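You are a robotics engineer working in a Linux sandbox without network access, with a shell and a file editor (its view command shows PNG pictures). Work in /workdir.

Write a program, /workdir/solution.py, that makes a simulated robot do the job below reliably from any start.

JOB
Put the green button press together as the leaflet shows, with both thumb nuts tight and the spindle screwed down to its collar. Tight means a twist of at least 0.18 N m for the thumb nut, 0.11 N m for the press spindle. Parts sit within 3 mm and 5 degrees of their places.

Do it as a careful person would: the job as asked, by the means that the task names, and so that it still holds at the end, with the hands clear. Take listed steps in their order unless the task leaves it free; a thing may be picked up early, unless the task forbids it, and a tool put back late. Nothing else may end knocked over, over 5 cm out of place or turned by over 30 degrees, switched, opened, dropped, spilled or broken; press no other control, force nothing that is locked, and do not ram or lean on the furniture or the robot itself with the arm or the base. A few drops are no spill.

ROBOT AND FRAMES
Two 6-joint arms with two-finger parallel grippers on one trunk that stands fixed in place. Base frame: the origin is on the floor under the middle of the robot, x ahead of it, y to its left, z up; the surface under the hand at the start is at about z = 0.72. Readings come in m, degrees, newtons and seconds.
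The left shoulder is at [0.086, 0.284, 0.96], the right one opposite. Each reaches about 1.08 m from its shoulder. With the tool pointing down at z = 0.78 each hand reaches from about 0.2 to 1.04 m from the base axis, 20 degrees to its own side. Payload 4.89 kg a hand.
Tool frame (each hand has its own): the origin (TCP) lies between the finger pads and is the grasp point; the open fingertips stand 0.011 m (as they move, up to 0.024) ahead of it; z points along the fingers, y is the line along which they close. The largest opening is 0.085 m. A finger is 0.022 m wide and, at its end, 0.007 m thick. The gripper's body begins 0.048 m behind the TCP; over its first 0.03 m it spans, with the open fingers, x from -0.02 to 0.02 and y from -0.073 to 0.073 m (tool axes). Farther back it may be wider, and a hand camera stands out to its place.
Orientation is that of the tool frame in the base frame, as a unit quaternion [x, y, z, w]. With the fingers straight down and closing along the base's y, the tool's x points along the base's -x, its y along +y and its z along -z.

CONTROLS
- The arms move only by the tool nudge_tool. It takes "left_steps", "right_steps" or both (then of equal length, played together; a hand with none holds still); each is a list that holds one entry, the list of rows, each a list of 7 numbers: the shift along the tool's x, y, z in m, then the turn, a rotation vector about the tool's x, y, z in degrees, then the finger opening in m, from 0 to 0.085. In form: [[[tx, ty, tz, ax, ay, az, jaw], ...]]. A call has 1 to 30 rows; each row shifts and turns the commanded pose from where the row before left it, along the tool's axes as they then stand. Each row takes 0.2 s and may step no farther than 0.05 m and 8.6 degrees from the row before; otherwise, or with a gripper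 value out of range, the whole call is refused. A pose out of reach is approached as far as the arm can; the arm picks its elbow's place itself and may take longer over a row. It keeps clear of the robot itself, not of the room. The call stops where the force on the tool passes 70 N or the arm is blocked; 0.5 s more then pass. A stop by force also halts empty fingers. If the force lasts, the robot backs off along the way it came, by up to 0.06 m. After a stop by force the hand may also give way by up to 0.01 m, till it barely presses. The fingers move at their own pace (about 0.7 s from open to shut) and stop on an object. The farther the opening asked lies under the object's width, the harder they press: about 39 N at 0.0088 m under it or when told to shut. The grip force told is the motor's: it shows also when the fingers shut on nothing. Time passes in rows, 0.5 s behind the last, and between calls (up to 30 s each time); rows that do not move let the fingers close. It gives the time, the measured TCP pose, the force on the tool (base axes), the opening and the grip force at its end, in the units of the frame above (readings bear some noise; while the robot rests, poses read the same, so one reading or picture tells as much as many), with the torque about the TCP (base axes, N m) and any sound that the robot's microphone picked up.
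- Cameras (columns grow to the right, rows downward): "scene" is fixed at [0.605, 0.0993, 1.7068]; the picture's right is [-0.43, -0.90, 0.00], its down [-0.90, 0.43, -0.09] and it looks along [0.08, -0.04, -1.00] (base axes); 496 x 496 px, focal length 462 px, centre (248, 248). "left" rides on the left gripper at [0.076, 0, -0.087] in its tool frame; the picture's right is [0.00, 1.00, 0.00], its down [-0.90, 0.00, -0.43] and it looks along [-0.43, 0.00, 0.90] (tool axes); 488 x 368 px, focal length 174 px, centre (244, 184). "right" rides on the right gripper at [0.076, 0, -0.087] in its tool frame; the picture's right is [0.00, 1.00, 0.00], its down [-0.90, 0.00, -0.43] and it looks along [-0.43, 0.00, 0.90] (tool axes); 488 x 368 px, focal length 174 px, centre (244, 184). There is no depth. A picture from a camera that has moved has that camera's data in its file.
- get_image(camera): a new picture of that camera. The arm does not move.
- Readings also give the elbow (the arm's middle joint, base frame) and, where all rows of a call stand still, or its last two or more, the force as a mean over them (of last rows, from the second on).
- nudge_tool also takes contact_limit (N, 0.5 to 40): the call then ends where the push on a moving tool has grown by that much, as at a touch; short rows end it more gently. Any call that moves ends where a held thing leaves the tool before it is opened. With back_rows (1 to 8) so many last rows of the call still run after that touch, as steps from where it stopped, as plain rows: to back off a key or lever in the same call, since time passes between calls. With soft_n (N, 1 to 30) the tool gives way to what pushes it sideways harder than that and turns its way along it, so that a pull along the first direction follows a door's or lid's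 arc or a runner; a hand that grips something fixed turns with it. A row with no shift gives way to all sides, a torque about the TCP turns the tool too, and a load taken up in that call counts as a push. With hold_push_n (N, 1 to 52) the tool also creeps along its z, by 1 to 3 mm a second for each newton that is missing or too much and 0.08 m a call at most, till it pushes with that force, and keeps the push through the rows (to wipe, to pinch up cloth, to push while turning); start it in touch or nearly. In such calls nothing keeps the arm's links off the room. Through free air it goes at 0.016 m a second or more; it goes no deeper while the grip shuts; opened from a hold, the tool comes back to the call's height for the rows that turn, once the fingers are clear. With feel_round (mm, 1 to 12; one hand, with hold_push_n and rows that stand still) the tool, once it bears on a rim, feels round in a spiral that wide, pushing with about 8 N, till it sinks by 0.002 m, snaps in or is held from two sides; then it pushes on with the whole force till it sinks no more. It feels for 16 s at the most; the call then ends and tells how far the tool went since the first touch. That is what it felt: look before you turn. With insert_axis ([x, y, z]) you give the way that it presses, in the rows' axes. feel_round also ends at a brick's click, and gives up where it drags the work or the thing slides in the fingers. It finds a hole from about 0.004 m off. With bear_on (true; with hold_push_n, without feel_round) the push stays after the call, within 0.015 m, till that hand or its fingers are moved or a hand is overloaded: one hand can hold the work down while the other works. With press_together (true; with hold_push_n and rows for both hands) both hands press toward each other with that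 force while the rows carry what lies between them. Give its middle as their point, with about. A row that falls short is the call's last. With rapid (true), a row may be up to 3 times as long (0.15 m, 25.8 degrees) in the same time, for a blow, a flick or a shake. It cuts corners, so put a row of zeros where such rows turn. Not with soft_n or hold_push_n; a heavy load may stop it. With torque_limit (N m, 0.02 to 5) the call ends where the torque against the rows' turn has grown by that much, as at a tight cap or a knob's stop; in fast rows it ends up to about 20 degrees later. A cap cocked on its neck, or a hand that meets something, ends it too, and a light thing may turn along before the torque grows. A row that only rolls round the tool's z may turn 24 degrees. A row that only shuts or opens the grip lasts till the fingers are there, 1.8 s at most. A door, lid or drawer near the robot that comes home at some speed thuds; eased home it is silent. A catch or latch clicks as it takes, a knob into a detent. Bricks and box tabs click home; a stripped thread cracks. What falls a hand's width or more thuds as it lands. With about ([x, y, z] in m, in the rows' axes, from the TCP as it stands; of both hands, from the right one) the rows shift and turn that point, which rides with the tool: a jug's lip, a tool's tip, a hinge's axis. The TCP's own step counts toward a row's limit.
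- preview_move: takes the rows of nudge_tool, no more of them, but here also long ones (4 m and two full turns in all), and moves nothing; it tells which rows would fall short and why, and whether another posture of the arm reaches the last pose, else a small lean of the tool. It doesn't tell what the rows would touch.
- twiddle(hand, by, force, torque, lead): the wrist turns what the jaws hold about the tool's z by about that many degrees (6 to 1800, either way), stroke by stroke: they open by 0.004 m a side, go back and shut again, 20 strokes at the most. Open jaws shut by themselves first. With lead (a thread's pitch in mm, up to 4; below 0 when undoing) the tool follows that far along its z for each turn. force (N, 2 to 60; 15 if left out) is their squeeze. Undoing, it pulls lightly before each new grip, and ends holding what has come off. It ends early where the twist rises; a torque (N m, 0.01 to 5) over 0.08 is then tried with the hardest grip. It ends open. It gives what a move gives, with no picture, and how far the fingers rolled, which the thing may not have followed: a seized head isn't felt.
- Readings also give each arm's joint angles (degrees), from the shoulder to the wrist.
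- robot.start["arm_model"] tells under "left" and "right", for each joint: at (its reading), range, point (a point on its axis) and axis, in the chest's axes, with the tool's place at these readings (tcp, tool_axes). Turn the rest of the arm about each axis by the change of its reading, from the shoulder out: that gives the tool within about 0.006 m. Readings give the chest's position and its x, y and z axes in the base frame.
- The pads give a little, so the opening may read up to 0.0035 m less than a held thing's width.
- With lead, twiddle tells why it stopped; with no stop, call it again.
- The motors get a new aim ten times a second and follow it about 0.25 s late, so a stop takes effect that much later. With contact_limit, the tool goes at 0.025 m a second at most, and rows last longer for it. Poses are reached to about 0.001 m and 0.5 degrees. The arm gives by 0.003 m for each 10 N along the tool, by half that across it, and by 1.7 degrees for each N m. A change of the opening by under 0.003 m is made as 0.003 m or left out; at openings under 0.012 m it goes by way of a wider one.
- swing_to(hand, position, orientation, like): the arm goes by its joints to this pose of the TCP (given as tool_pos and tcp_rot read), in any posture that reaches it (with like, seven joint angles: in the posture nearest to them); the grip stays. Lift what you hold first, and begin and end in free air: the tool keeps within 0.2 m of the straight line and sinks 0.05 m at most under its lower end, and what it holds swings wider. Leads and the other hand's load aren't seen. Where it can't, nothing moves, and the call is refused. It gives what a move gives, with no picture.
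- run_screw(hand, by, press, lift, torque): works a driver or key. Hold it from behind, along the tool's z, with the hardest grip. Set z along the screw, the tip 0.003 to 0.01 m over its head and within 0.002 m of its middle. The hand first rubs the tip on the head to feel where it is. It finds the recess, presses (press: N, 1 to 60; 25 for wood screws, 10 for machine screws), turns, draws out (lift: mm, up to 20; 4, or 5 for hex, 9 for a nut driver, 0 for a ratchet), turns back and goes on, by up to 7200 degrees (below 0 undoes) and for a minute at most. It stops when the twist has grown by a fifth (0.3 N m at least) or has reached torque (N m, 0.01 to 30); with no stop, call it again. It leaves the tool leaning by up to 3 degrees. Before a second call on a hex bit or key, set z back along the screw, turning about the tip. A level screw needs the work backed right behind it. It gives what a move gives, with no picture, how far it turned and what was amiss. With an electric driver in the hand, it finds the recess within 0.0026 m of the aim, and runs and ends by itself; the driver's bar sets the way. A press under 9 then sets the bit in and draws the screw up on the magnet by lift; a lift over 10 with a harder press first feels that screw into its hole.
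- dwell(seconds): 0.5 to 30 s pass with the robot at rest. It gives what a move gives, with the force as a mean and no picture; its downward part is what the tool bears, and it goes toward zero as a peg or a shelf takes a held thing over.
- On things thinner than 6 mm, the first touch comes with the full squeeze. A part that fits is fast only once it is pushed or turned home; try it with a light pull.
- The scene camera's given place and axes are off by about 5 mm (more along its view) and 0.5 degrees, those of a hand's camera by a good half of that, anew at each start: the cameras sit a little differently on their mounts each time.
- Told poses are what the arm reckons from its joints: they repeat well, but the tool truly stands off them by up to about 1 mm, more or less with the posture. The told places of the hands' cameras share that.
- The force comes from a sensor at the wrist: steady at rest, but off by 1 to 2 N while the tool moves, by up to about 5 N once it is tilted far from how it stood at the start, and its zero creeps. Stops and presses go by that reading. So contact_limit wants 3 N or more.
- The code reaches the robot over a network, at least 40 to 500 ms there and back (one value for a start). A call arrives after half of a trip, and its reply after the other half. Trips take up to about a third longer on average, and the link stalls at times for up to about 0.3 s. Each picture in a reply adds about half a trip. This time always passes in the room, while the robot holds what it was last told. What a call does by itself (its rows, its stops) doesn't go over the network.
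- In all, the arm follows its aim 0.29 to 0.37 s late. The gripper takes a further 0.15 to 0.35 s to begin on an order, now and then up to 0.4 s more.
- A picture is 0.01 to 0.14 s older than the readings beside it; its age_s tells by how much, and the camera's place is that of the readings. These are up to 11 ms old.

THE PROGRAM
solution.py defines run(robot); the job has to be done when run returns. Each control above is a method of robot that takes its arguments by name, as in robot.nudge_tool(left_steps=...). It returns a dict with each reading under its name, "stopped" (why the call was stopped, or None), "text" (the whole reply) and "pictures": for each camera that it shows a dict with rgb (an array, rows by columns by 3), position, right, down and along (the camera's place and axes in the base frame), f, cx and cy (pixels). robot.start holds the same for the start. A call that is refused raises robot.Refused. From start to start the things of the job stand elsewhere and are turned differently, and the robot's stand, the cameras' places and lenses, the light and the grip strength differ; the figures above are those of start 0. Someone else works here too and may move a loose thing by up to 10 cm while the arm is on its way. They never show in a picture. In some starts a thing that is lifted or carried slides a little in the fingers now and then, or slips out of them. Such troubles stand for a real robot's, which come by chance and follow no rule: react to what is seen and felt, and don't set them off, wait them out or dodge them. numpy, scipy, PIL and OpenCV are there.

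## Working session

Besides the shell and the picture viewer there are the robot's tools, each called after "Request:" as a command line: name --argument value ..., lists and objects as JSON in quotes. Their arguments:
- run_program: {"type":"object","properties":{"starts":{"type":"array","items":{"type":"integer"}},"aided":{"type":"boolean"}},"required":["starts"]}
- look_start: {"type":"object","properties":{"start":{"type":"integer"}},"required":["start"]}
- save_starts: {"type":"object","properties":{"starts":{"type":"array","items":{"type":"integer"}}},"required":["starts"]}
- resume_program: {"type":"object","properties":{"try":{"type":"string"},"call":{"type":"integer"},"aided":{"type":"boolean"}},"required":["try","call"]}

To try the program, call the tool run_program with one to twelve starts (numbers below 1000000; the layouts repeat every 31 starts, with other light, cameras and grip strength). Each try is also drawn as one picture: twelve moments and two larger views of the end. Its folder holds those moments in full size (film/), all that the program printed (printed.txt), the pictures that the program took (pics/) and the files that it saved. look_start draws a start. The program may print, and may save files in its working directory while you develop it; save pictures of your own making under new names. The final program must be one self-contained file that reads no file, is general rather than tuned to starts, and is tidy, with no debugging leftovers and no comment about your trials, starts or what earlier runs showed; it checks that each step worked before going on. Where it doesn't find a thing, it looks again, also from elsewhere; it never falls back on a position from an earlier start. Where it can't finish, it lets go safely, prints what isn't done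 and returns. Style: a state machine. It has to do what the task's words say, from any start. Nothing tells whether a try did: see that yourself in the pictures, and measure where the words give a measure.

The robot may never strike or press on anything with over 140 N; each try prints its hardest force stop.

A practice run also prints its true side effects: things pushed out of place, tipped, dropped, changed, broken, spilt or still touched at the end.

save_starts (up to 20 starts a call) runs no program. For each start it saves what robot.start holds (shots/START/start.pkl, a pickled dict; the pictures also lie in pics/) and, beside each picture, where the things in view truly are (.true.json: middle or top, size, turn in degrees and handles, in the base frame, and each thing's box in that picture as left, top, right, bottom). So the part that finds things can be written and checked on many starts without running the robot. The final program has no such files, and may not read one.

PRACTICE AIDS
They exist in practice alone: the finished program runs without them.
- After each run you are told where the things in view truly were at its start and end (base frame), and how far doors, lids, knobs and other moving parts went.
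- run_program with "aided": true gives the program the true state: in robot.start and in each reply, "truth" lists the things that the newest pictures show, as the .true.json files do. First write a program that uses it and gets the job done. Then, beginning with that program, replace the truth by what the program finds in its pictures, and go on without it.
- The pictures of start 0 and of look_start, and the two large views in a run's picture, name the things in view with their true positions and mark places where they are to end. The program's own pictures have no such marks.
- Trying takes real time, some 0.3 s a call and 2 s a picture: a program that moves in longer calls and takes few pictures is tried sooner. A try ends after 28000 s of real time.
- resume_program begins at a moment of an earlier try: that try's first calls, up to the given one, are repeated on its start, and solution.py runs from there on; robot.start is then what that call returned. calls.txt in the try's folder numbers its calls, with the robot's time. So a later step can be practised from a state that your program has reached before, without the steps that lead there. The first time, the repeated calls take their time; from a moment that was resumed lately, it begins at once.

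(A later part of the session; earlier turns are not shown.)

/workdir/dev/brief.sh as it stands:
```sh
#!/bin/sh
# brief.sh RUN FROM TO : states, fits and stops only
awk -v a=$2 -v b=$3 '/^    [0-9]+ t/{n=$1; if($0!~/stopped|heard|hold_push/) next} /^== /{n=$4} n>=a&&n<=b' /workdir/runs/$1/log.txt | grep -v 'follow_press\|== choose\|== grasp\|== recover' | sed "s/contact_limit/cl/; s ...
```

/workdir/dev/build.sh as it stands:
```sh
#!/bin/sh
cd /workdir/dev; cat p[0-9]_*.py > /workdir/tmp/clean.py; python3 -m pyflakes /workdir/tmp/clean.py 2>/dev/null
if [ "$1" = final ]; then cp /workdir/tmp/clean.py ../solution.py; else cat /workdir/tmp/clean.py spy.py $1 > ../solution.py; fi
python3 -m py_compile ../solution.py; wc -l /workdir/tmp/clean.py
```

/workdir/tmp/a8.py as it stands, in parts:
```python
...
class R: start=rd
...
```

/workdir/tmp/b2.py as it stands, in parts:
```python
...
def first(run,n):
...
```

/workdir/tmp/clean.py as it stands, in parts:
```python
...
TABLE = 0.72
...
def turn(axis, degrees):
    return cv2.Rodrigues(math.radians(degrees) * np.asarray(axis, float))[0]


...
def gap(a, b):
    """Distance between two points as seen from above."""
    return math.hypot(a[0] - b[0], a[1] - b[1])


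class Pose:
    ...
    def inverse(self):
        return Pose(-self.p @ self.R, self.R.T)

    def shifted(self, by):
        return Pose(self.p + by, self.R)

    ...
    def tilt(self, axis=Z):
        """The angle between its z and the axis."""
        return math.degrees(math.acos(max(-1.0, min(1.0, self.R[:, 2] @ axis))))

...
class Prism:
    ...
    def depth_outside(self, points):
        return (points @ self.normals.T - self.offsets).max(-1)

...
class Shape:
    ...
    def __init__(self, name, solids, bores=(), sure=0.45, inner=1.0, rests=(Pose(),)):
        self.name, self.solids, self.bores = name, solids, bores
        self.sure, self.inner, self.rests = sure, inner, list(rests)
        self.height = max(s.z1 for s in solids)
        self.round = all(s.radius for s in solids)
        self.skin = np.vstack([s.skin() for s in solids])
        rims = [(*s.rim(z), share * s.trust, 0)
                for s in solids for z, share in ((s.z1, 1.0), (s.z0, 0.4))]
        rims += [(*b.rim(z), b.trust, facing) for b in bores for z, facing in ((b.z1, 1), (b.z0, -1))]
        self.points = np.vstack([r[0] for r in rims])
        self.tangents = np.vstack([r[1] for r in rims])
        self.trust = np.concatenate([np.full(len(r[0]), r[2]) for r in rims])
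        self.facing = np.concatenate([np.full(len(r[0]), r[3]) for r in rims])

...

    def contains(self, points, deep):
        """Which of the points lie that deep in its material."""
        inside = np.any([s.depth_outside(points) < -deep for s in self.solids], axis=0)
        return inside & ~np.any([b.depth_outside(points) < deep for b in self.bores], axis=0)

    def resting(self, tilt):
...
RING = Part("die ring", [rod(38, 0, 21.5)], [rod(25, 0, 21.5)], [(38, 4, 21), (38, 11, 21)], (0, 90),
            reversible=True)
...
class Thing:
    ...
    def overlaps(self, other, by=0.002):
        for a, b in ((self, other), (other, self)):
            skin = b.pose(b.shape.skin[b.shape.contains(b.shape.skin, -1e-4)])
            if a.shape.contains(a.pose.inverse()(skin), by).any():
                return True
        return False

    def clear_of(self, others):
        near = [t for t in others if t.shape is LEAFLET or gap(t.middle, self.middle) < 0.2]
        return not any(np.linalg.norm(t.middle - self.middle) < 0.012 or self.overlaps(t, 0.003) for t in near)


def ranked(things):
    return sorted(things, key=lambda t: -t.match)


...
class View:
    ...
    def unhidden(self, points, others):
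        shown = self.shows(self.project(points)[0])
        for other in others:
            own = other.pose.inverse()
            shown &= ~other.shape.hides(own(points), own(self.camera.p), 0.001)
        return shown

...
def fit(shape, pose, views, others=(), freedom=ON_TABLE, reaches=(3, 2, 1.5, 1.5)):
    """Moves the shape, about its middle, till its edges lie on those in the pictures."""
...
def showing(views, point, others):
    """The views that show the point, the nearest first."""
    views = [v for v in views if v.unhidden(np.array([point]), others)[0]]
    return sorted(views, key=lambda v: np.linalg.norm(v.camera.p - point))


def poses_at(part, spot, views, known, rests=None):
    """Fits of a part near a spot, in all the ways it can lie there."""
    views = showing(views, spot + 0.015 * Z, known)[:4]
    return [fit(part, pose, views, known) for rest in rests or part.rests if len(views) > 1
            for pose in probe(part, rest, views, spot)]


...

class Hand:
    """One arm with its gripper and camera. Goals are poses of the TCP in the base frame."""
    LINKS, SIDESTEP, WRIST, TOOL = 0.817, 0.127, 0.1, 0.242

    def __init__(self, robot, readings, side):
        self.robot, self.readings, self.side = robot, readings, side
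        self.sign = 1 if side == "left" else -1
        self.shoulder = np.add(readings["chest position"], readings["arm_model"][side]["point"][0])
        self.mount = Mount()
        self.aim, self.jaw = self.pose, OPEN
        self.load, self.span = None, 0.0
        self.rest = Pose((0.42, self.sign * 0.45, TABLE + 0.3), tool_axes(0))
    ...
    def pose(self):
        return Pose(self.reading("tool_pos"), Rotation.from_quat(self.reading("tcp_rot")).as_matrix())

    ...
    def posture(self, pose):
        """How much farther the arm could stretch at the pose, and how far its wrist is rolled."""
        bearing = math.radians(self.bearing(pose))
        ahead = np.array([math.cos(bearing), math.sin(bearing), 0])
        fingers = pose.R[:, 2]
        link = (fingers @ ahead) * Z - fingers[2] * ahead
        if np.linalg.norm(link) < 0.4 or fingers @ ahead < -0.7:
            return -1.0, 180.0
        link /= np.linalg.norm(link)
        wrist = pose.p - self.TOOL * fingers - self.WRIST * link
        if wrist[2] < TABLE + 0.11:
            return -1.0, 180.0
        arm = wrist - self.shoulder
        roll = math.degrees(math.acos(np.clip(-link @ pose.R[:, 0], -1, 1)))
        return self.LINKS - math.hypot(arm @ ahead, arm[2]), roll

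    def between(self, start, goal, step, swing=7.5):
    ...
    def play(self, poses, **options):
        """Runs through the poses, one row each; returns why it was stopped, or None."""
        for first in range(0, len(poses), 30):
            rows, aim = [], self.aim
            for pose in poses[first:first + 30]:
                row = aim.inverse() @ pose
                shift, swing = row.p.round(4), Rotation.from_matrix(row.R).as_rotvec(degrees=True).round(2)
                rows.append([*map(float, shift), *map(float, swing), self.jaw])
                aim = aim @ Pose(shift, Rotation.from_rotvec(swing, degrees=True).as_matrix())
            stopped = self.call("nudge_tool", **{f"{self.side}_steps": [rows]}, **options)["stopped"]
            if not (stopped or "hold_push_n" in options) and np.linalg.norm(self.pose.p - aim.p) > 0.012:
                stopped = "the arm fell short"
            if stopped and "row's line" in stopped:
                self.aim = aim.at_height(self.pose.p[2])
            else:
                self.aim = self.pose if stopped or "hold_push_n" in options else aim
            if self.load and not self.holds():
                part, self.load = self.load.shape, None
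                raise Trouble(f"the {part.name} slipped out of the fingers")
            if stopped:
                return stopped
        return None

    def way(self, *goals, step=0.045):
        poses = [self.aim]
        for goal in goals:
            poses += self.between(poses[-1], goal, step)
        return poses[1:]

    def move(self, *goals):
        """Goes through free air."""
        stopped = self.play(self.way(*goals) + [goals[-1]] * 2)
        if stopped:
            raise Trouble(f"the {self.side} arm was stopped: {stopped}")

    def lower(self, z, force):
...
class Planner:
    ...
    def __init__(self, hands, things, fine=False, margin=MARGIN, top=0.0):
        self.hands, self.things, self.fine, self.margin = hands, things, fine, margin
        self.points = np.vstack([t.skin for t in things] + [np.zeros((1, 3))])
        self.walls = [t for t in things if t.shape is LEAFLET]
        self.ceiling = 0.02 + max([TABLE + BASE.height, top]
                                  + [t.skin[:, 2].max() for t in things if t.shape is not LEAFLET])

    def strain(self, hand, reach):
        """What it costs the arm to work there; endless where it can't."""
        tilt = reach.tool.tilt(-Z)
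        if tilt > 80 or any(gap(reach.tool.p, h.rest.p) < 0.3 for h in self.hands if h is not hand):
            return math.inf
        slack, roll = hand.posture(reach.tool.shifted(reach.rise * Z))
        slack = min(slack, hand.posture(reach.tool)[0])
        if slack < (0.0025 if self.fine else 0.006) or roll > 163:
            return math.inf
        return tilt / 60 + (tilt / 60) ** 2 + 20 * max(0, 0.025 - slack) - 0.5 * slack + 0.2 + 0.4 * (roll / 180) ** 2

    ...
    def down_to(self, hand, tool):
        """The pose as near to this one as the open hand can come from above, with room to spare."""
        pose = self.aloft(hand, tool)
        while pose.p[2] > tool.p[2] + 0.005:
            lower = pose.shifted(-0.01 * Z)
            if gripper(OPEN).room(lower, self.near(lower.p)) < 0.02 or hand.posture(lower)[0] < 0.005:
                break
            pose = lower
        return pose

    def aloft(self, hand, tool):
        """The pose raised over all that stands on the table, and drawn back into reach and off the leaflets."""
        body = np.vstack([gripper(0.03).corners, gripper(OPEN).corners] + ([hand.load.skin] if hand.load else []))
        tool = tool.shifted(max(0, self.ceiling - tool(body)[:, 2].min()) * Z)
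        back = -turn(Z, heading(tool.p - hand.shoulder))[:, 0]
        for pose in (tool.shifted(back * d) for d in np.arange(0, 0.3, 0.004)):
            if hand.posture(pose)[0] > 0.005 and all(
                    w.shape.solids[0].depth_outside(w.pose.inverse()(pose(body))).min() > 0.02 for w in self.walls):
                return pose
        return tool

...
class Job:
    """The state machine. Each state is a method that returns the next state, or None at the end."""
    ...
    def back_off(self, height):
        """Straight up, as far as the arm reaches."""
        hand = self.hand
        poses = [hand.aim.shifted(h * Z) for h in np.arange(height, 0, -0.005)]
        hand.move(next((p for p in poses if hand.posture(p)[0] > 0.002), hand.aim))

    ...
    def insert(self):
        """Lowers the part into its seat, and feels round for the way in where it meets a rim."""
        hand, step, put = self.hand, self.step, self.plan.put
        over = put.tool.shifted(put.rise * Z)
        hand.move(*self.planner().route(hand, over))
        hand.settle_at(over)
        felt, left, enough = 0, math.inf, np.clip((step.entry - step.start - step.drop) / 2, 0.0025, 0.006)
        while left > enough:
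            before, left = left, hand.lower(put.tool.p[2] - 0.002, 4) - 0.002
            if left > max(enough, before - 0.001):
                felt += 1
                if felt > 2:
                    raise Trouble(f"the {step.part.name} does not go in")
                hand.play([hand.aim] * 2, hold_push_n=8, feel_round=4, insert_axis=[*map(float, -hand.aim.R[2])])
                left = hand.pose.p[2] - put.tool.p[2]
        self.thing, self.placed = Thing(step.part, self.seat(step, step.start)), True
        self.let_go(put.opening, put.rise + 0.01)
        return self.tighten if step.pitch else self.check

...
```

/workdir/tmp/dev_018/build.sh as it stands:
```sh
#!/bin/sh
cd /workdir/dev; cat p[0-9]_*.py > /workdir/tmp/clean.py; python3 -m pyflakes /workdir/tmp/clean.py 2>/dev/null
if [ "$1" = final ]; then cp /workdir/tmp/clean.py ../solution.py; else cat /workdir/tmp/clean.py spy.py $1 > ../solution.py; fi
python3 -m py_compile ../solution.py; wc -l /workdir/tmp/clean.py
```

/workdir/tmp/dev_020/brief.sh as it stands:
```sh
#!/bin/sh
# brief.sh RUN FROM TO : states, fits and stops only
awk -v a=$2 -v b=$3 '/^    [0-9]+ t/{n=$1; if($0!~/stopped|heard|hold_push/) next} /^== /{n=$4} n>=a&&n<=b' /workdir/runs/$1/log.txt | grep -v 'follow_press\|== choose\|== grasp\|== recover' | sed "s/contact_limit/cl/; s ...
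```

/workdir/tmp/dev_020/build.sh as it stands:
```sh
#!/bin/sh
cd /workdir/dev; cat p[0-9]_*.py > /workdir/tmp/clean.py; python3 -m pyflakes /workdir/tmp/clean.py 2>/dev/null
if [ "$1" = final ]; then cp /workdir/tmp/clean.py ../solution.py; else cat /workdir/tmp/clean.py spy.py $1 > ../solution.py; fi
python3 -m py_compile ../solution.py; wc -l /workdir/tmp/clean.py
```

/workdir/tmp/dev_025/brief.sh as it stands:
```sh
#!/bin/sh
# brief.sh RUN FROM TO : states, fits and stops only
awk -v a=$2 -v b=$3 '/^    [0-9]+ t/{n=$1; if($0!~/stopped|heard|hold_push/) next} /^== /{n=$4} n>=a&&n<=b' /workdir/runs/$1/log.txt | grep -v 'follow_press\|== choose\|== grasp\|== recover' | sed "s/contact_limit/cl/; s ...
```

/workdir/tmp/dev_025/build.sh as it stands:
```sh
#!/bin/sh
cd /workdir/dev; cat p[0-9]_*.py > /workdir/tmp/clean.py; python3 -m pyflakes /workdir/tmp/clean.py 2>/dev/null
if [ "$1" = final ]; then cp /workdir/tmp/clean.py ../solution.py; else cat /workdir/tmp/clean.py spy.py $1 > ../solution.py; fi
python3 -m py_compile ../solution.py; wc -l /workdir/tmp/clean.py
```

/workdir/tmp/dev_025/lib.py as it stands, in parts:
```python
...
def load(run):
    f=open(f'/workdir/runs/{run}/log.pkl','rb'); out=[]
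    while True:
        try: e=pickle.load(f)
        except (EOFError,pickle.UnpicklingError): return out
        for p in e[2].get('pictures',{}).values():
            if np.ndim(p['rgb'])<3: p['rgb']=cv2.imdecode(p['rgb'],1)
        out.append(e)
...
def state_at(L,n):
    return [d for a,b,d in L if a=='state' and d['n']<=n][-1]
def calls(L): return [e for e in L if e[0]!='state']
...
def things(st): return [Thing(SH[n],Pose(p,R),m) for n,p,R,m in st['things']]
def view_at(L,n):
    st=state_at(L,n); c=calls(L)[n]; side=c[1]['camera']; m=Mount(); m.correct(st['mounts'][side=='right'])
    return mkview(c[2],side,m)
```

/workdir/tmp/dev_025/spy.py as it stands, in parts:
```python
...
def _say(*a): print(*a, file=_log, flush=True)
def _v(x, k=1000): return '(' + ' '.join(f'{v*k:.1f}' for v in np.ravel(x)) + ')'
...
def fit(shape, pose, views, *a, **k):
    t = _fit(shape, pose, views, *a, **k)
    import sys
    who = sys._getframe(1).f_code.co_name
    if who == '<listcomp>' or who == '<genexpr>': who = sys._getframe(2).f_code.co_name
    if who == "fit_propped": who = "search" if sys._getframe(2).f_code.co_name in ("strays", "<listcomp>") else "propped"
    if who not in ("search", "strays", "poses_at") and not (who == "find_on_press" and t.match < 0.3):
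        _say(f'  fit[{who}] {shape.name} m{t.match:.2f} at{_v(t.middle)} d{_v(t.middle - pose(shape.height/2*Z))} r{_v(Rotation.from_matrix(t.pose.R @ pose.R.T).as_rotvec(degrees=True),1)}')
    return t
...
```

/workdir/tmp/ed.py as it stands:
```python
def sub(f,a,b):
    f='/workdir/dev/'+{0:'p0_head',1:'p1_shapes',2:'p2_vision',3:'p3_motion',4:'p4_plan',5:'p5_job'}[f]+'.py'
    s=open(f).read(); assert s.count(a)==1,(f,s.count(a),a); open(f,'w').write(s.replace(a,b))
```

View /workdir/tmp/m.png

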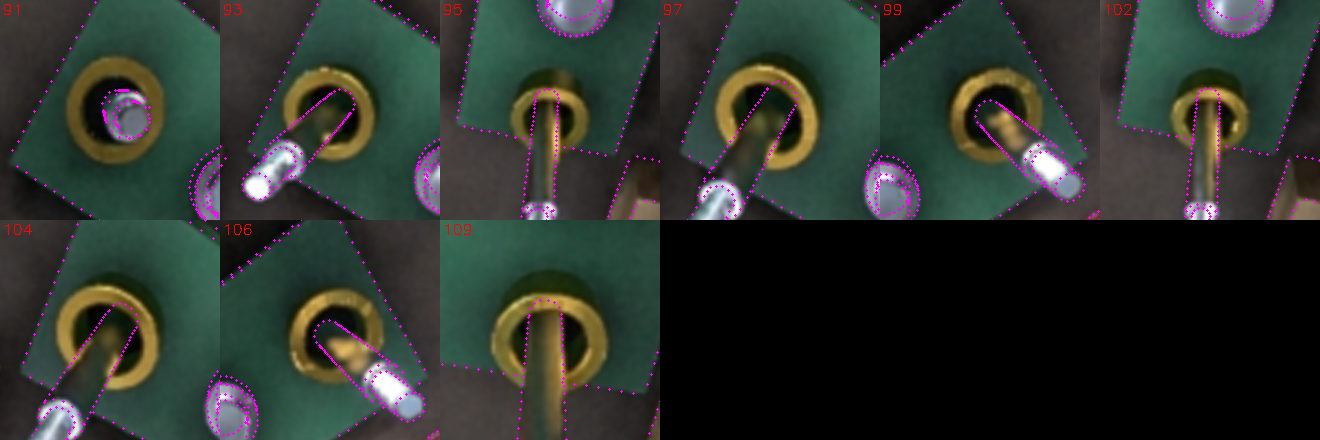

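```bash
cd /workdir && cat > tmp/e.py <<'EOF'
exec(open('/workdir/tmp/ed.py').read())
sub(2,'''    """The views that show the point, the nearest first."""
    views = [v for v in views if v.unhidden(np.array([point]), others)[0]]
''','''    """The views that show the place round the point, the nearest first."""
    around = point + 0.012 * np.array([X, -X, Y, -Y])
    views = [v for v in views if v.unhidden(around, others).sum() >= 3]
''')
sub(3,'''class Hand:
''','''Posture = namedtuple("Posture", "slack roll wrist")


class Hand:
''')
sub(3,'''    LINKS, SIDESTEP, WRIST, TOOL = 0.817, 0.127, 0.1, 0.242
''','''    LINKS, SIDESTEP, WRIST, TOOL, HOUSING = 0.817, 0.127, 0.1, 0.242, 0.065
    SHORT = "it fell short"
''')
sub(3,'''        """How much farther the arm could stretch at the pose, and how far its wrist is rolled."""
        bearing = math.radians(self.bearing(pose))
        ahead = np.array([math.cos(bearing), math.sin(bearing), 0])
        fingers = pose.R[:, 2]
        link = (fingers @ ahead) * Z - fingers[2] * ahead
        if np.linalg.norm(link) < 0.4 or fingers @ ahead < -0.7:
            return -1.0, 180.0
        link /= np.linalg.norm(link)
        wrist = pose.p - self.TOOL * fingers - self.WRIST * link
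        if wrist[2] < TABLE + 0.11:
            return -1.0, 180.0
        arm = wrist - self.shoulder
        roll = math.degrees(math.acos(np.clip(-link @ pose.R[:, 0], -1, 1)))
        return self.LINKS - math.hypot(arm @ ahead, arm[2]), roll
''','''        """How much farther the arm could stretch at the pose, how far it is rolled, and points along its wrist."""
        ahead, left, _ = turn(Z, self.bearing(pose)).T
        fingers = pose.R[:, 2]
        link = (fingers @ ahead) * Z - fingers[2] * ahead
        bend = np.linalg.norm(link) + 1e-9
        joint = pose.p - self.TOOL * fingers - self.WRIST * link / bend
        arm = joint - self.shoulder
        possible = bend > 0.4 and fingers @ ahead > -0.7 and joint[2] > TABLE + 0.11
        return Posture(self.LINKS - math.hypot(arm @ ahead, arm[2]) if possible else -1.0,
                       math.degrees(math.acos(-link @ pose.R[:, 0] / bend)),
                       joint + np.outer((0, 0.33, 0.67, 1), self.sign * self.SIDESTEP * left))
''')
sub(3,'stopped = "the arm fell short"','stopped = self.SHORT')
sub(3,'''        stopped = self.play(self.way(*goals) + [goals[-1]] * 2)
''','''        stopped = self.play(self.way(*goals) + [goals[-1]] * 2)
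        if stopped == self.SHORT and np.linalg.norm(self.pose.p - goals[-1].p) < 0.03:
            stopped = self.play([goals[-1]] * 3)
''')
sub(4,'''        slack, roll = hand.posture(reach.tool.shifted(reach.rise * Z))
        slack = min(slack, hand.posture(reach.tool)[0])
        if slack < (0.0025 if self.fine else 0.006) or roll > 163:
            return math.inf
''','''        slack, roll, wrist = hand.posture(reach.tool)
        slack = min(slack, hand.posture(reach.tool.shifted(reach.rise * Z)).slack)
        if slack < (0.0025 if self.fine else 0.006) or roll > 163:
            return math.inf
        if self.tree.query(wrist, distance_upper_bound=hand.HOUSING)[0].min() < math.inf:
            return math.inf
''')
sub(4,'''        self.walls =''','''        self.tree = cKDTree(self.points)
        self.walls =''')
sub(4,"hand.posture(lower)[0] < 0.005","hand.posture(lower).slack < 0.005")
sub(4,'''        tool = tool.shifted(max(0, self.ceiling - tool(body)[:, 2].min()) * Z)
''','''        lowest = min(tool(body)[:, 2].min(), hand.posture(tool).wrist[0, 2] - hand.HOUSING)
        tool = tool.shifted(max(0, self.ceiling - lowest) * Z)
''')
sub(4,"if hand.posture(pose)[0] > 0.005 and all(","if hand.posture(pose).slack > 0.005 and all(")
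sub(5,"hand.posture(p)[0] > 0.002","hand.posture(p).slack > 0.002")
sub(5,"/ 2, 0.0025, 0.006)","/ 2, 0.0045, 0.006)")
EOF
python3 tmp/e.py; grep -n "posture(" dev/p*.py | grep "\[0\]"; cat tmp/a8.py; sed -i 's/if who not in ("search", "strays", "poses_at")/if who not in ("search", "strays", "poses_at", "tried") and not (who == "propped" and t.match < 0.3)/' dev/spy.py; sed -i 's/who = "search" if sys._getframe(2).f_code.co_name in ("strays", "<listcomp>") else "propped"/who = "search"/' dev/spy.py; cat >> dev/spy.py <<'EOF'
_or_propped = or_propped
def or_propped(thing, *a):
    t = _or_propped(thing, *a)
    _say(f'  seen {t.shape.name} flat{thing.match:.2f} m{t.match:.2f} at{_v(t.middle)} t{t.pose.tilt():.0f}')
    return t
EOF
```

```text
exec(open('/workdir/dev/lib.py').read())
rd=pickle.load(open('/workdir/shots/0/start.pkl','rb'))
class R: start=rd
def job_for(s,spin=None):
    J=Job(R); T=truth_of(s); things=[]
    for t in T:
        if t['name'] in SH and not any(q.shape.name==t['name'] and gap(q.middle,t['centre'])<0.015 for q in things):
            sh=SH[t['name']]; yaw=spin if sh is SPINDLE else t['yaw']
            things.append(Thing(sh,Pose((*t['centre'][:2],TABLE),turn(Z,yaw))@sh.rests[0]))
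    if not any(t.shape is BASE for t in things):
        things.append(Thing(BASE,Pose({9:(.835,-.075,.72),20:(.785,.025,.72),21:(.835,.025,.72),28:(.935,.025,.72)}.get(s,(.8,0,.72)),turn(Z,90))))
    J.base=b=[t for t in things if t.shape is BASE][0]
    J.bench=F=Pose(b.pose.p,turn(Z,wrap(heading(b.pose.R[:,1]),180)))
    J.fixtures=[Thing(LEAFLET,F@Pose((0.16 if s==28 else 0.195,0.02,0))@LEAFLET.rests[0])]+[t for t in things if t.shape is BLOCK]
    J.loose=[t for t in things if t.shape not in (BASE,BLOCK)]
    return J
tl=lambda r:round(r.tool.tilt(-Z))
def step(J):
    out=''
    for k in range(5):
        st=J.choose()
        if st.__name__=='choose': return out+'FAIL'
        if st.__name__=='seek': return 'none'
        tr=J.plan; out+=f"{tr.hand.side[0]}{tl(tr.pick)}/{tl(tr.put)}:{tr.cost:.1f}"+('' if tr.grip.width==J.thing.shape.width else f'w{tr.grip.width*1000:.0f}')
        J.thing.pose=tr.put.part
        if J.direct: return out
        out+='>'
    return out+'LOOP'
def advance(J):
    p=J.step.part; c=[t for t in J.loose if t.shape is p]
    if c: J.forget(J.thing if J.thing in c else c[0])
    J.mounted.append(Thing(p,J.seat(J.step,J.step.home)))
if __name__=='__main__':
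  for a in sys.argv[1:]:
    s,_,spin=a.partition(':'); J=job_for(int(s),float(spin or 0)); out=[]; t0=time.time()
    for k in range(10):
        out.append(step(J) if not spin or k==9 else ''); advance(J)
    print(a,*out,round(time.time()-t0),flush=True)
```

```bash
cd /workdir && export OMP_NUM_THREADS=1; (timeout 560 python3 tmp/a8.py $(seq 0 2 30) > tmp/o1.txt 2>&1 & timeout 560 python3 tmp/a8.py $(seq 1 2 29) > tmp/o2.txt 2>&1; wait); cat tmp/o1.txt tmp/o2.txt | grep -v "^Setback" | sort -n | cut -c1-200
```

```text
0 r0/0:0.7 l0/0:0.3 l0/0:0.6 l0/0:0.6 l0/0:0.7 l0/0:0.5 l0/0:0.7 r8/8:0.9 r0/0:0.4 l40/32:2.4 5
1 r0/0:0.6 r0/0:0.4 l0/0:0.5 r0/0:0.6 l0/0:0.5 r0/0:0.6 l0/0:0.6 r0/0:0.4 r0/0:0.4 l0/72:3.5 5
2 r0/0:0.6 r0/0:0.3 r0/0:0.7 r0/0:0.6 r0/0:0.7 r0/0:0.4 l0/0:0.7 r0/0:0.4 r0/0:0.5 r40/32:2.2 6
3 l0/0:0.6 r40/40:3.5 l16/16:1.4 r8/8:0.9 r0/0:0.7 r0/0:0.8 l0/0:1.0 l0/0:0.5 r0/0:0.4 r40/32:2.4 5
4 r0/0:0.7 l0/0:0.4 l0/0:0.6 l0/0:0.7 l0/0:0.7 l0/0:0.6 l0/0:0.5 r0/0:0.6 r0/0:0.5 r40/32:2.3 5
5 r0/0:0.7 r0/0:0.4 l0/0:0.7 r0/0:0.6 l0/0:0.6 r0/0:0.5 l0/0:0.6 r0/0:0.4 r0/0:0.3 r40/32:2.4 4
6 r0/0:0.6 l0/0:0.4 l0/0:0.6 l0/0:0.8 l0/0:0.7 r8/8:1.0 l0/0:0.7 r0/0:0.4 r0/0:0.4 l0/72:3.8 6
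7 l0/0:0.6 r0/0:0.7 l0/0:0.5 l0/0:0.7 l0/0:0.6 l0/0:0.5 l0/0:0.7 l0/0:0.5 l0/0:0.5 r40/32:2.5 5
8 r40/40:3.2 r0/0:0.5 l0/0:0.6 l0/0:0.7 l0/0:0.6 l0/0:0.5 l0/0:0.5 r0/0:0.4 r0/0:0.5 r40/32:2.4 6
9 r0/0:0.6 r0/0:0.4 r0/0:0.8 r0/0:0.7 r8/8:1.4 r16/16:1.4 l24/24:3.6 r0/0:0.5 r0/0:0.5 r40/32:2.4 6
10 r8/8:1.0 l0/0:0.4 l0/0:0.6 l0/0:0.6 l0/0:0.7 l0/0:0.6 l0/0:0.6 l0/0:0.4 r0/0:0.6 r40/32:2.5 5
11 r0/0:0.6 r0/0:0.4 l0/0:0.7 r0/0:0.6 l0/0:0.9 r0/0:0.6 r0/0:0.8 r8/8:0.8 r0/0:0.5 r16/60:4.3w22 12
12 r0/0:0.6 r0/0:0.4 r0/0:0.7 r8/8:0.9 l8/8:1.6 r0/0:0.6 r0/0:0.7 r0/0:0.4 r8/8:1.3 r48/24:2.4 5
13 l0/0:0.7 r8/8:0.8 r8/8:0.9 l16/16:1.2 l0/0:0.7 r16/16:1.5 l0/0:0.5 r24/24:2.0 r8/8:1.2 r40/32:2.5 5
14 r8/8:1.1 r0/0:0.6 l0/0:0.6 l0/0:0.7 l0/0:0.7 r0/0:0.5 l0/0:0.6 r0/0:0.4 r0/0:0.7 r40/32:2.3 7
15 r0/0:0.6 r0/0:0.2 r0/0:0.6 r0/0:0.5 l0/0:0.6 r0/0:0.9 l0/0:0.5 r0/0:0.3 r24/24:2.1 r40/32:2.3 4
16 r0/0:0.7 r0/0:0.4 l0/0:0.6 l0/0:0.9 l0/0:0.6 r0/0:0.5 l0/0:0.6 r0/0:0.5 r8/8:0.8 r32/40:2.5 5
17 r0/0:0.7 r0/0:0.4 r0/0:0.6 r0/0:0.6 l0/0:0.7 r0/0:0.5 l0/0:0.9 l0/0:0.5 l0/0:0.8 r30/60:4.0 5
18 r0/0:0.7 r0/0:0.4 l0/0:0.6 r0/0:0.7 l0/0:0.6 l0/0:0.6 l0/0:0.7 r8/8:0.9 l8/8:0.9 r40/32:2.3 6
19 r0/0:0.6 r0/0:0.4 l0/0:0.6 l0/0:0.6 l0/0:0.5 r0/0:0.4 l0/0:0.7 r0/0:0.5 r0/0:0.4 r40/32:2.3 7
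20 r8/8:1.1 r0/0:0.4 l0/0:0.6 l0/0:0.5 l0/0:0.7 r0/0:0.6 l0/0:0.7 r24/24:1.8 r0/0:0.5 r14/72:4.1 4
21 r0/0:0.7 r0/0:0.4 l8/8:0.9 l0/0:0.6 l0/0:0.7 r0/0:0.8 l0/0:0.7 r0/0:0.5 l16/16:1.4 r40/32:2.4 4
22 r0/0:0.7 l0/0:0.3 l0/0:0.6 l0/0:0.8 l0/0:0.7 r0/0:0.5 l0/0:0.7 l0/0:0.4 r0/0:0.5 l18/60:3.2 8
23 l0/0:0.7 r40/40:3.5 l0/0:0.6 l0/0:0.6 l24/24:4.4 l0/0:0.5 l0/0:0.8 l0/0:0.4 l0/0:0.5 l40/32:2.5 6
24 l40/40:3.2 r0/0:0.5 l0/0:0.7 l0/0:0.8 l0/0:0.7 r0/0:0.6 l0/0:0.6 l0/0:0.6 r0/0:0.4 r40/32:2.4 7
25 l0/0:0.5 l0/0:0.4 l0/0:0.6 l0/0:0.6 l0/0:0.7 r0/0:0.6 l0/0:0.7 l0/0:0.3 r0/0:0.4 r40/32:2.5 5
26 r0/0:0.7 r0/0:0.8 l0/0:0.5 r0/0:0.7 l0/0:0.6 r40/40:3.4 l0/0:0.6 r16/16:1.5 r0/0:0.5 r40/32:2.4 5
27 r0/0:0.6 r0/0:0.6 l0/0:0.6 r0/0:0.7 l0/0:0.6 l0/0:0.5 l0/0:0.7 r0/0:0.4 r0/0:0.6 r40/32:2.3 6
28 r40/40:3.2 r42/42:4.9 r16/16:1.4 l16/16:1.3 l32/32:4.6 r24/24:1.9 l40/40:4.1 r16/16:1.2 l16/16:1.3 r32/40:2.5 14
29 r0/0:0.6 r0/0:0.4 l0/0:0.7 r0/0:0.7 l16/16:1.9 r0/0:0.6 l0/0:0.7 r0/0:0.4 r0/0:0.4 r40/32:2.3 5
30 r0/0:0.6 l0/0:0.3 r0/0:0.6 l0/0:0.6 l0/0:0.5 r0/0:0.6 r0/0:0.6 r24/24:2.1 r0/0:0.5 r40/32:2.5 5
```

```bash
cd /workdir && cat > dev/e11.py <<'EOF'

_choose = Job.choose
def choose(self):
    if len(self.mounted) >= 2: return self.finish
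    return _choose(self)
Job.choose = choose
EOF
dev/build.sh e11.py
```

```text
1580 /workdir/tmp/clean.py
```

Request:
resume_program --try "026_start280" --call 89

```text
start 280: the program ran to its end; ended at 219 s after 0 calls; force stops 0; side effects: none; picture: runs/027_start280/film.png
truly, at the start (base frame, m): lower die middle [0.764, -0.231, 0.737], turned 99.0 degrees; die ring middle [0.742, -0.129, 0.731], turned 96.0 degrees; die spring middle [0.574, 0.175, 0.746], turned 59.0 degrees; die spring middle [0.639, -0.055, 0.746], turned 84.0 degrees; ram plate middle [0.633, 0.272, 0.726], turned -24.0 degrees; upper die middle [0.865, -0.228, 0.737], turned 43.0 degrees; press bridge middle [0.809, 0.251, 0.73], turned 139.0 degrees; thumb nut middle [0.58, -0.1, 0.727], turned 167.0 degrees; thumb nut middle [0.756, -0.297, 0.727], turned 152.0 degrees; press spindle middle [0.867, -0.003, 0.736], turned 66.0 degrees; large flower button middle [0.655, -0.369, 0.724], turned 106.0 degrees; large flower button middle [0.739, -0.371, 0.724], turned -125.0 degrees; large flower button middle [0.826, -0.37, 0.724], turned 4.0 degrees; brooch back middle [0.64, -0.49, 0.735], turned -95.0 degrees; spindle block middle [0.825, -0.105, 0.74], turned -90.0 degrees; centre dome middle [0.83, -0.495, 0.726], turned 180.0 degrees
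truly, at the end (base frame, m): lower die middle [0.735, 0.025, 0.749], turned -177.0 degrees; die ring middle [0.737, -0.036, 0.753], turned 106.0 degrees; die spring middle [0.574, 0.175, 0.746], turned 59.0 degrees; die spring middle [0.639, -0.055, 0.746], turned 84.0 degrees; ram plate middle [0.633, 0.272, 0.726], turned -24.0 degrees; upper die middle [0.865, -0.228, 0.737], turned 43.0 degrees; press bridge middle [0.809, 0.251, 0.73], turned 139.0 degrees; thumb nut middle [0.58, -0.1, 0.727], turned 167.0 degrees; thumb nut middle [0.756, -0.297, 0.727], turned 152.0 degrees; press spindle middle [0.867, -0.003, 0.736], turned 66.0 degrees; press base middle [0.735, 0.025, 0.788], turned -90.0 degrees; spindle block middle [0.825, -0.105, 0.74], turned -90.0 degrees; press leaflet middle [1.026, 0.066, 0.853], turned -89.0 degrees; large flower button middle [0.739, -0.371, 0.724], turned -125.0 degrees; large flower button middle [0.655, -0.369, 0.724], turned 106.0 degrees; large flower button middle [0.826, -0.37, 0.724], turned 4.0 degrees
Traceback (most recent call last):
  File "solution.py", line 1643, in run
    try: _run(_Spy(robot))
         ~~~~^^^^^^^^^^^^^
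  File "solution.py", line 1580, in run
    Job(robot).run()
    ~~~^^^^^^^
  File "solution.py", line 1132, in __init__
    self.views = [View(robot.start["pictures"][h.side], h.mount, h.pose, OPEN) for h in self.hands]
                       ~~~~~~~~~~~~~~~~~~~~~~~^^^^^^^^
KeyError: 'left'
```

```bash
cd /workdir && cat >> dev/e11.py <<'EOF'
_init = Job.__init__
def init(self, robot):
    robot.start['pictures'] = {s: robot.get_image(camera=s)['pictures'][s] for s in ('left', 'right')}
    _init(self, robot)
Job.__init__ = init
EOF
dev/build.sh e11.py
```

```text
1580 /workdir/tmp/clean.py
```

Request:
resume_program --try "026_start280" --call 89

```text
start 280: the program ran to its end; ended at 954 s after 245 calls; force stops 0; side effects: none; picture: runs/028_start280/film.png
truly, at the start (base frame, m): lower die middle [0.764, -0.231, 0.737], turned 99.0 degrees; die ring middle [0.742, -0.129, 0.731], turned 96.0 degrees; die spring middle [0.574, 0.175, 0.746], turned 59.0 degrees; die spring middle [0.639, -0.055, 0.746], turned 84.0 degrees; ram plate middle [0.633, 0.272, 0.726], turned -24.0 degrees; upper die middle [0.865, -0.228, 0.737], turned 43.0 degrees; press bridge middle [0.809, 0.251, 0.73], turned 139.0 degrees; thumb nut middle [0.58, -0.1, 0.727], turned 167.0 degrees; thumb nut middle [0.756, -0.297, 0.727], turned 152.0 degrees; press spindle middle [0.867, -0.003, 0.736], turned 66.0 degrees; large flower button middle [0.655, -0.369, 0.724], turned 106.0 degrees; large flower button middle [0.739, -0.371, 0.724], turned -125.0 degrees; large flower button middle [0.826, -0.37, 0.724], turned 4.0 degrees; brooch back middle [0.64, -0.49, 0.735], turned -95.0 degrees; spindle block middle [0.825, -0.105, 0.74], turned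 -90.0 degrees; centre dome middle [0.83, -0.495, 0.726], turned 180.0 degrees
truly, at the end (base frame, m): lower die middle [0.735, 0.025, 0.749], turned -177.0 degrees; die ring middle [0.737, -0.036, 0.753], turned 106.0 degrees; die spring middle [0.574, 0.175, 0.746], turned 59.0 degrees; die spring middle [0.639, -0.055, 0.746], turned 84.0 degrees; ram plate middle [0.633, 0.272, 0.726], turned -24.0 degrees; upper die middle [0.865, -0.228, 0.737], turned 43.0 degrees; press bridge middle [0.809, 0.251, 0.73], turned 139.0 degrees; thumb nut middle [0.58, -0.1, 0.727], turned 167.0 degrees; thumb nut middle [0.756, -0.297, 0.727], turned 152.0 degrees; press spindle middle [0.867, -0.003, 0.736], turned 66.0 degrees; brooch back middle [0.64, -0.49, 0.735], turned -95.0 degrees; brooch back middle [0.64, -0.555, 0.735], turned 4.0 degrees; large flower button middle [0.655, -0.369, 0.724], turned 106.0 degrees; brooch jig middle [0.727, -0.555, 0.728], turned -90.0 degrees; large flower button middle [0.739, -0.371, 0.724], turned -125.0 degrees
Setback: the lower die is not where it was.
Setback: the die ring is missing.
Setback: the die ring is missing.
Setback: the die ring is missing.
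Not done: die ring, die spring, die spring, ram plate, upper die, press bridge, thumb nut, thumb nut, press spindle
```

```bash
cd /workdir && dev/brief.sh 028_start280 0 330 200 | grep -v "take_stock\|find_on_press" | head -50
```

```text
== find_base 2 step 0
search 2 leaflet:0.73(932 65 720) leaflet:0.53(926 -556 720)
== survey 6 step 0
fit[survey] press base m0.68 at(734 24 787) d(-0 0 0) r(0 -0 0)
search 2 leaflet:0.70(931 63 720) leaflet:0.62(925 -557 720)
search 11 ram plate:0.89(632 271 726) spindle block:0.87(824 -104 740) press bridge:0.82(808 250 730) thumb nut:0.81(755 -296 727) thumb nut:0.79(579 -99 727) die spring:0.75(639 -54 746) die spring:0
strays lower die 0.37(734 26 758)t180 0.25(733 -358 736)t180
strays die ring 0.33(735 25 752)t0 0.28(740 -358 739)t90 0.27(729 -358 730)t0 0.23(734 -28 761)t90
strays die ring 0.28(740 -358 739)t90 0.27(729 -358 730)t0 0.23(734 -28 761)t90
== examine 24 step 0
fit[identify] lower die m0.44 at(734 25 758) d(0 -0 0) r(-0 0 -0)
seen lower die flat0.44 m0.60 at(735 25 762) t170
uneven 0.164
== approach 30 step 0 tilt 10 direct True w34 lean 10/0 cost 0.9
fit[approach] lower die m0.23 at(735 24 762) d(0 -0 -0) r(0 0 0)
!!  approach Trouble('the lower die is not where it was')
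== check 35 step 0
seen lower die flat0.67 m0.67 at(734 24 748) t1
== examine 39 step 1
fit[identify] die ring m0.13 at(740 -359 739) d(-0 -1 0) r(-0 -0 -1)
seen die ring flat0.21 m0.21 at(740 -373 739) t90
== examine 46 step 1
fit[identify] die ring m0.10 at(730 -358 730) d(1 0 -0) r(-0 -0 -0)
seen die ring flat0.22 m0.22 at(740 -374 739) t90
== examine 53 step 1
fit[identify] die ring m0.23 at(734 -26 761) d(-0 2 0) r(0 0 3)
seen die ring flat0.00 m0.00 at(734 -28 761) t90
== seek 60 step 1
strays die ring 0.27(648 -364 730)t0 0.25(731 -359 730)t0 0.25(743 -370 739)t90
seen die ring flat0.22 m0.22 at(732 26 766) t1
== examine 105 step 1
fit[identify] die ring m0.17 at(648 -365 730) d(-0 -0 -0) r(0 -0 -0)
seen die ring flat0.22 m0.22 at(653 -363 739) t90
== examine 112 step 1
fit[identify] die ring m0.14 at(731 -361 730) d(0 -1 0) r(0 -0 -0)
seen die ring flat0.21 m0.21 at(740 -374 739) t90
== examine 119 step 1
fit[identify] die ring m0.10 at(744 -371 739) d(0 -0 0) r(-0 -0 -2)
seen die ring flat0.21 m0.21 at(741 -369 739) t90
== seek 126 step 1
strays die ring 0.30(649 -364 730)t0 0.26(738 -367 739)t90 0.24(820 -361 730)t0 0.22(729 -363 730)t0
seen die ring flat0.21 m0.21 at(732 25 766) t1
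== examine 171 step 1
fit[identify] die ring m0.18 at(648 -365 730) d(-0 -0 -0) r(0 -0 -0)
seen die ring flat0.23 m0.23 at(653 -363 739) t90
== examine 178 step 1
fit[identify] die ring m0.19 at(737 -366 739) d(-0 0 -0) r(0 0 5)
seen die ring flat0.24 m0.24 at(740 -364 739) t90
== examine 185 step 1
fit[identify] die ring m0.11 at(821 -361 730) d(0 -0 0) r(-0 0 -0)
```

```bash
cd /workdir && cat > tmp/x4.py <<'EOF'
exec(open('/workdir/dev/lib.py').read())
L=load('028_start280'); C=calls(L)
ns=[n for n in range(54,61) if C[n][0]=='get_image']; views=[view_at(L,n) for n in ns]; K=things(state_at(L,55))
K=[t for t in K if t.shape is not RING]
t=fit(RING,Pose((.737,-.036,.742)),views,K); print(t.match,t.middle*1000,t.clear_of(K),[(k.shape.name,t.overlaps(k,.003)) for k in K if gap(k.middle,t.middle)<.1], len(showing(views,t.middle,K)))
for v in views: print(v.unhidden(np.array([.734,-.028,.757])+0.012*np.array([X,-X,Y,-Y]),K))
for q in ranked(poses_at(RING,np.array([.734,-.028,.742]),views,K))[:5]: print(q.match,q.middle*1000,q.pose.tilt())
EOF
python3 tmp/x4.py
```

```text
0.7893236764487307 [736.25 -35.6  752.75] False [('press base', True), ('lower die', False), ('die spring', False)] 3
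[ True  True  True False]
[False  True  True False]
[ True False  True False]
```

```bash
cd /workdir && cat > tmp/e.py <<'EOF'
exec(open('/workdir/tmp/ed.py').read())
sub(2,".sum() >= 3]",".sum() >= 2]")
sub(1,'''        self.skin = np.vstack([s.skin() for s in solids])
''','''        skin = np.vstack([s.skin() for s in solids])
        self.skin = skin[~self.in_bores(skin, 1e-6)]
''')
sub(1,'''    def contains(self, points, deep):
        """Which of the points lie that deep in its material."""
        inside = np.any([s.depth_outside(points) < -deep for s in self.solids], axis=0)
        return inside & ~np.any([b.depth_outside(points) < deep for b in self.bores], axis=0)
''','''    def in_bores(self, points, grown):
        return np.any([np.zeros(len(points))] + [b.depth_outside(points) < grown for b in self.bores], axis=0)

    def contains(self, points, deep):
        """Whether any of the points lies that deep in its material."""
        points = points[~self.in_bores(points, deep)]
        return any((s.depth_outside(points) < -deep).any() for s in self.solids)
''')
sub(2,'''        for a, b in ((self, other), (other, self)):
            skin = b.pose(b.shape.skin[b.shape.contains(b.shape.skin, -1e-4)])
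            if a.shape.contains(a.pose.inverse()(skin), by).any():
                return True
        return False
''','''        return any(a.shape.contains(a.pose.inverse()(b.skin), by) for a, b in ((self, other), (other, self)))
''')
EOF
python3 tmp/e.py; python3 tmp/x4.py; dev/build.sh e11.py
```

```text
0.7893236764487307 [736.25 -35.6  752.75] True [('press base', False), ('lower die', False), ('die spring', False)] 3
[ True  True  True False]
[False  True  True False]
[ True False  True False]
0.7859225151911542 [736.24 -35.62 752.75] 0.0
0.31598273064250415 [743.09 -32.37 761.  ] 89.99999999769646
0.306794099290656 [743.32 -31.5  761.  ] 89.99999999621654
0.260141030286967 [731.92 -34.1  761.  ] 89.999999998901
0.2557580318189813 [743.29 -31.76 761.  ] 90.00000000542325
1580 /workdir/tmp/clean.py
```

Request:
resume_program --try "026_start280" --call 89

```text
start 280: the program ran to its end; ended at 441 s after 81 calls; force stops 0; side effects: none; picture: runs/029_start280/film.png
truly, at the start (base frame, m): lower die middle [0.764, -0.231, 0.737], turned 99.0 degrees; die ring middle [0.742, -0.129, 0.731], turned 96.0 degrees; die spring middle [0.574, 0.175, 0.746], turned 59.0 degrees; die spring middle [0.639, -0.055, 0.746], turned 84.0 degrees; ram plate middle [0.633, 0.272, 0.726], turned -24.0 degrees; upper die middle [0.865, -0.228, 0.737], turned 43.0 degrees; press bridge middle [0.809, 0.251, 0.73], turned 139.0 degrees; thumb nut middle [0.58, -0.1, 0.727], turned 167.0 degrees; thumb nut middle [0.756, -0.297, 0.727], turned 152.0 degrees; press spindle middle [0.867, -0.003, 0.736], turned 66.0 degrees; large flower button middle [0.655, -0.369, 0.724], turned 106.0 degrees; large flower button middle [0.739, -0.371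, 0.724], turned -125.0 degrees; large flower button middle [0.826, -0.37, 0.724], turned 4.0 degrees; brooch back middle [0.64, -0.49, 0.735], turned -95.0 degrees; spindle block middle [0.825, -0.105, 0.74], turned -90.0 degrees; centre dome middle [0.83, -0.495, 0.726], turned 180.0 degrees
truly, at the end (base frame, m): lower die middle [0.735, 0.025, 0.749], turned -162.0 degrees; die ring middle [0.735, 0.025, 0.767], turned 60.0 degrees; die spring middle [0.574, 0.175, 0.746], turned 59.0 degrees; die spring middle [0.639, -0.055, 0.746], turned 84.0 degrees; ram plate middle [0.633, 0.272, 0.726], turned -24.0 degrees; upper die middle [0.865, -0.228, 0.737], turned 43.0 degrees; press bridge middle [0.809, 0.251, 0.73], turned 139.0 degrees; thumb nut middle [0.58, -0.1, 0.727], turned 167.0 degrees; thumb nut middle [0.756, -0.297, 0.727], turned 152.0 degrees; press spindle middle [0.867, -0.003, 0.736], turned 66.0 degrees; brooch back middle [0.64, -0.49, 0.735], turned -95.0 degrees; brooch back middle [0.64, -0.555, 0.735], turned 4.0 degrees; large flower button middle [0.655, -0.369, 0.724], turned 106.0 degrees; brooch jig middle [0.727, -0.555, 0.728], turned -90.0 degrees; large flower button middle [0.739, -0.371, 0.724], turned -125.0 degrees
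The press is put together.
```

```bash
cd /workdir && dev/build.sh
```

```text
1580 /workdir/tmp/clean.py
```

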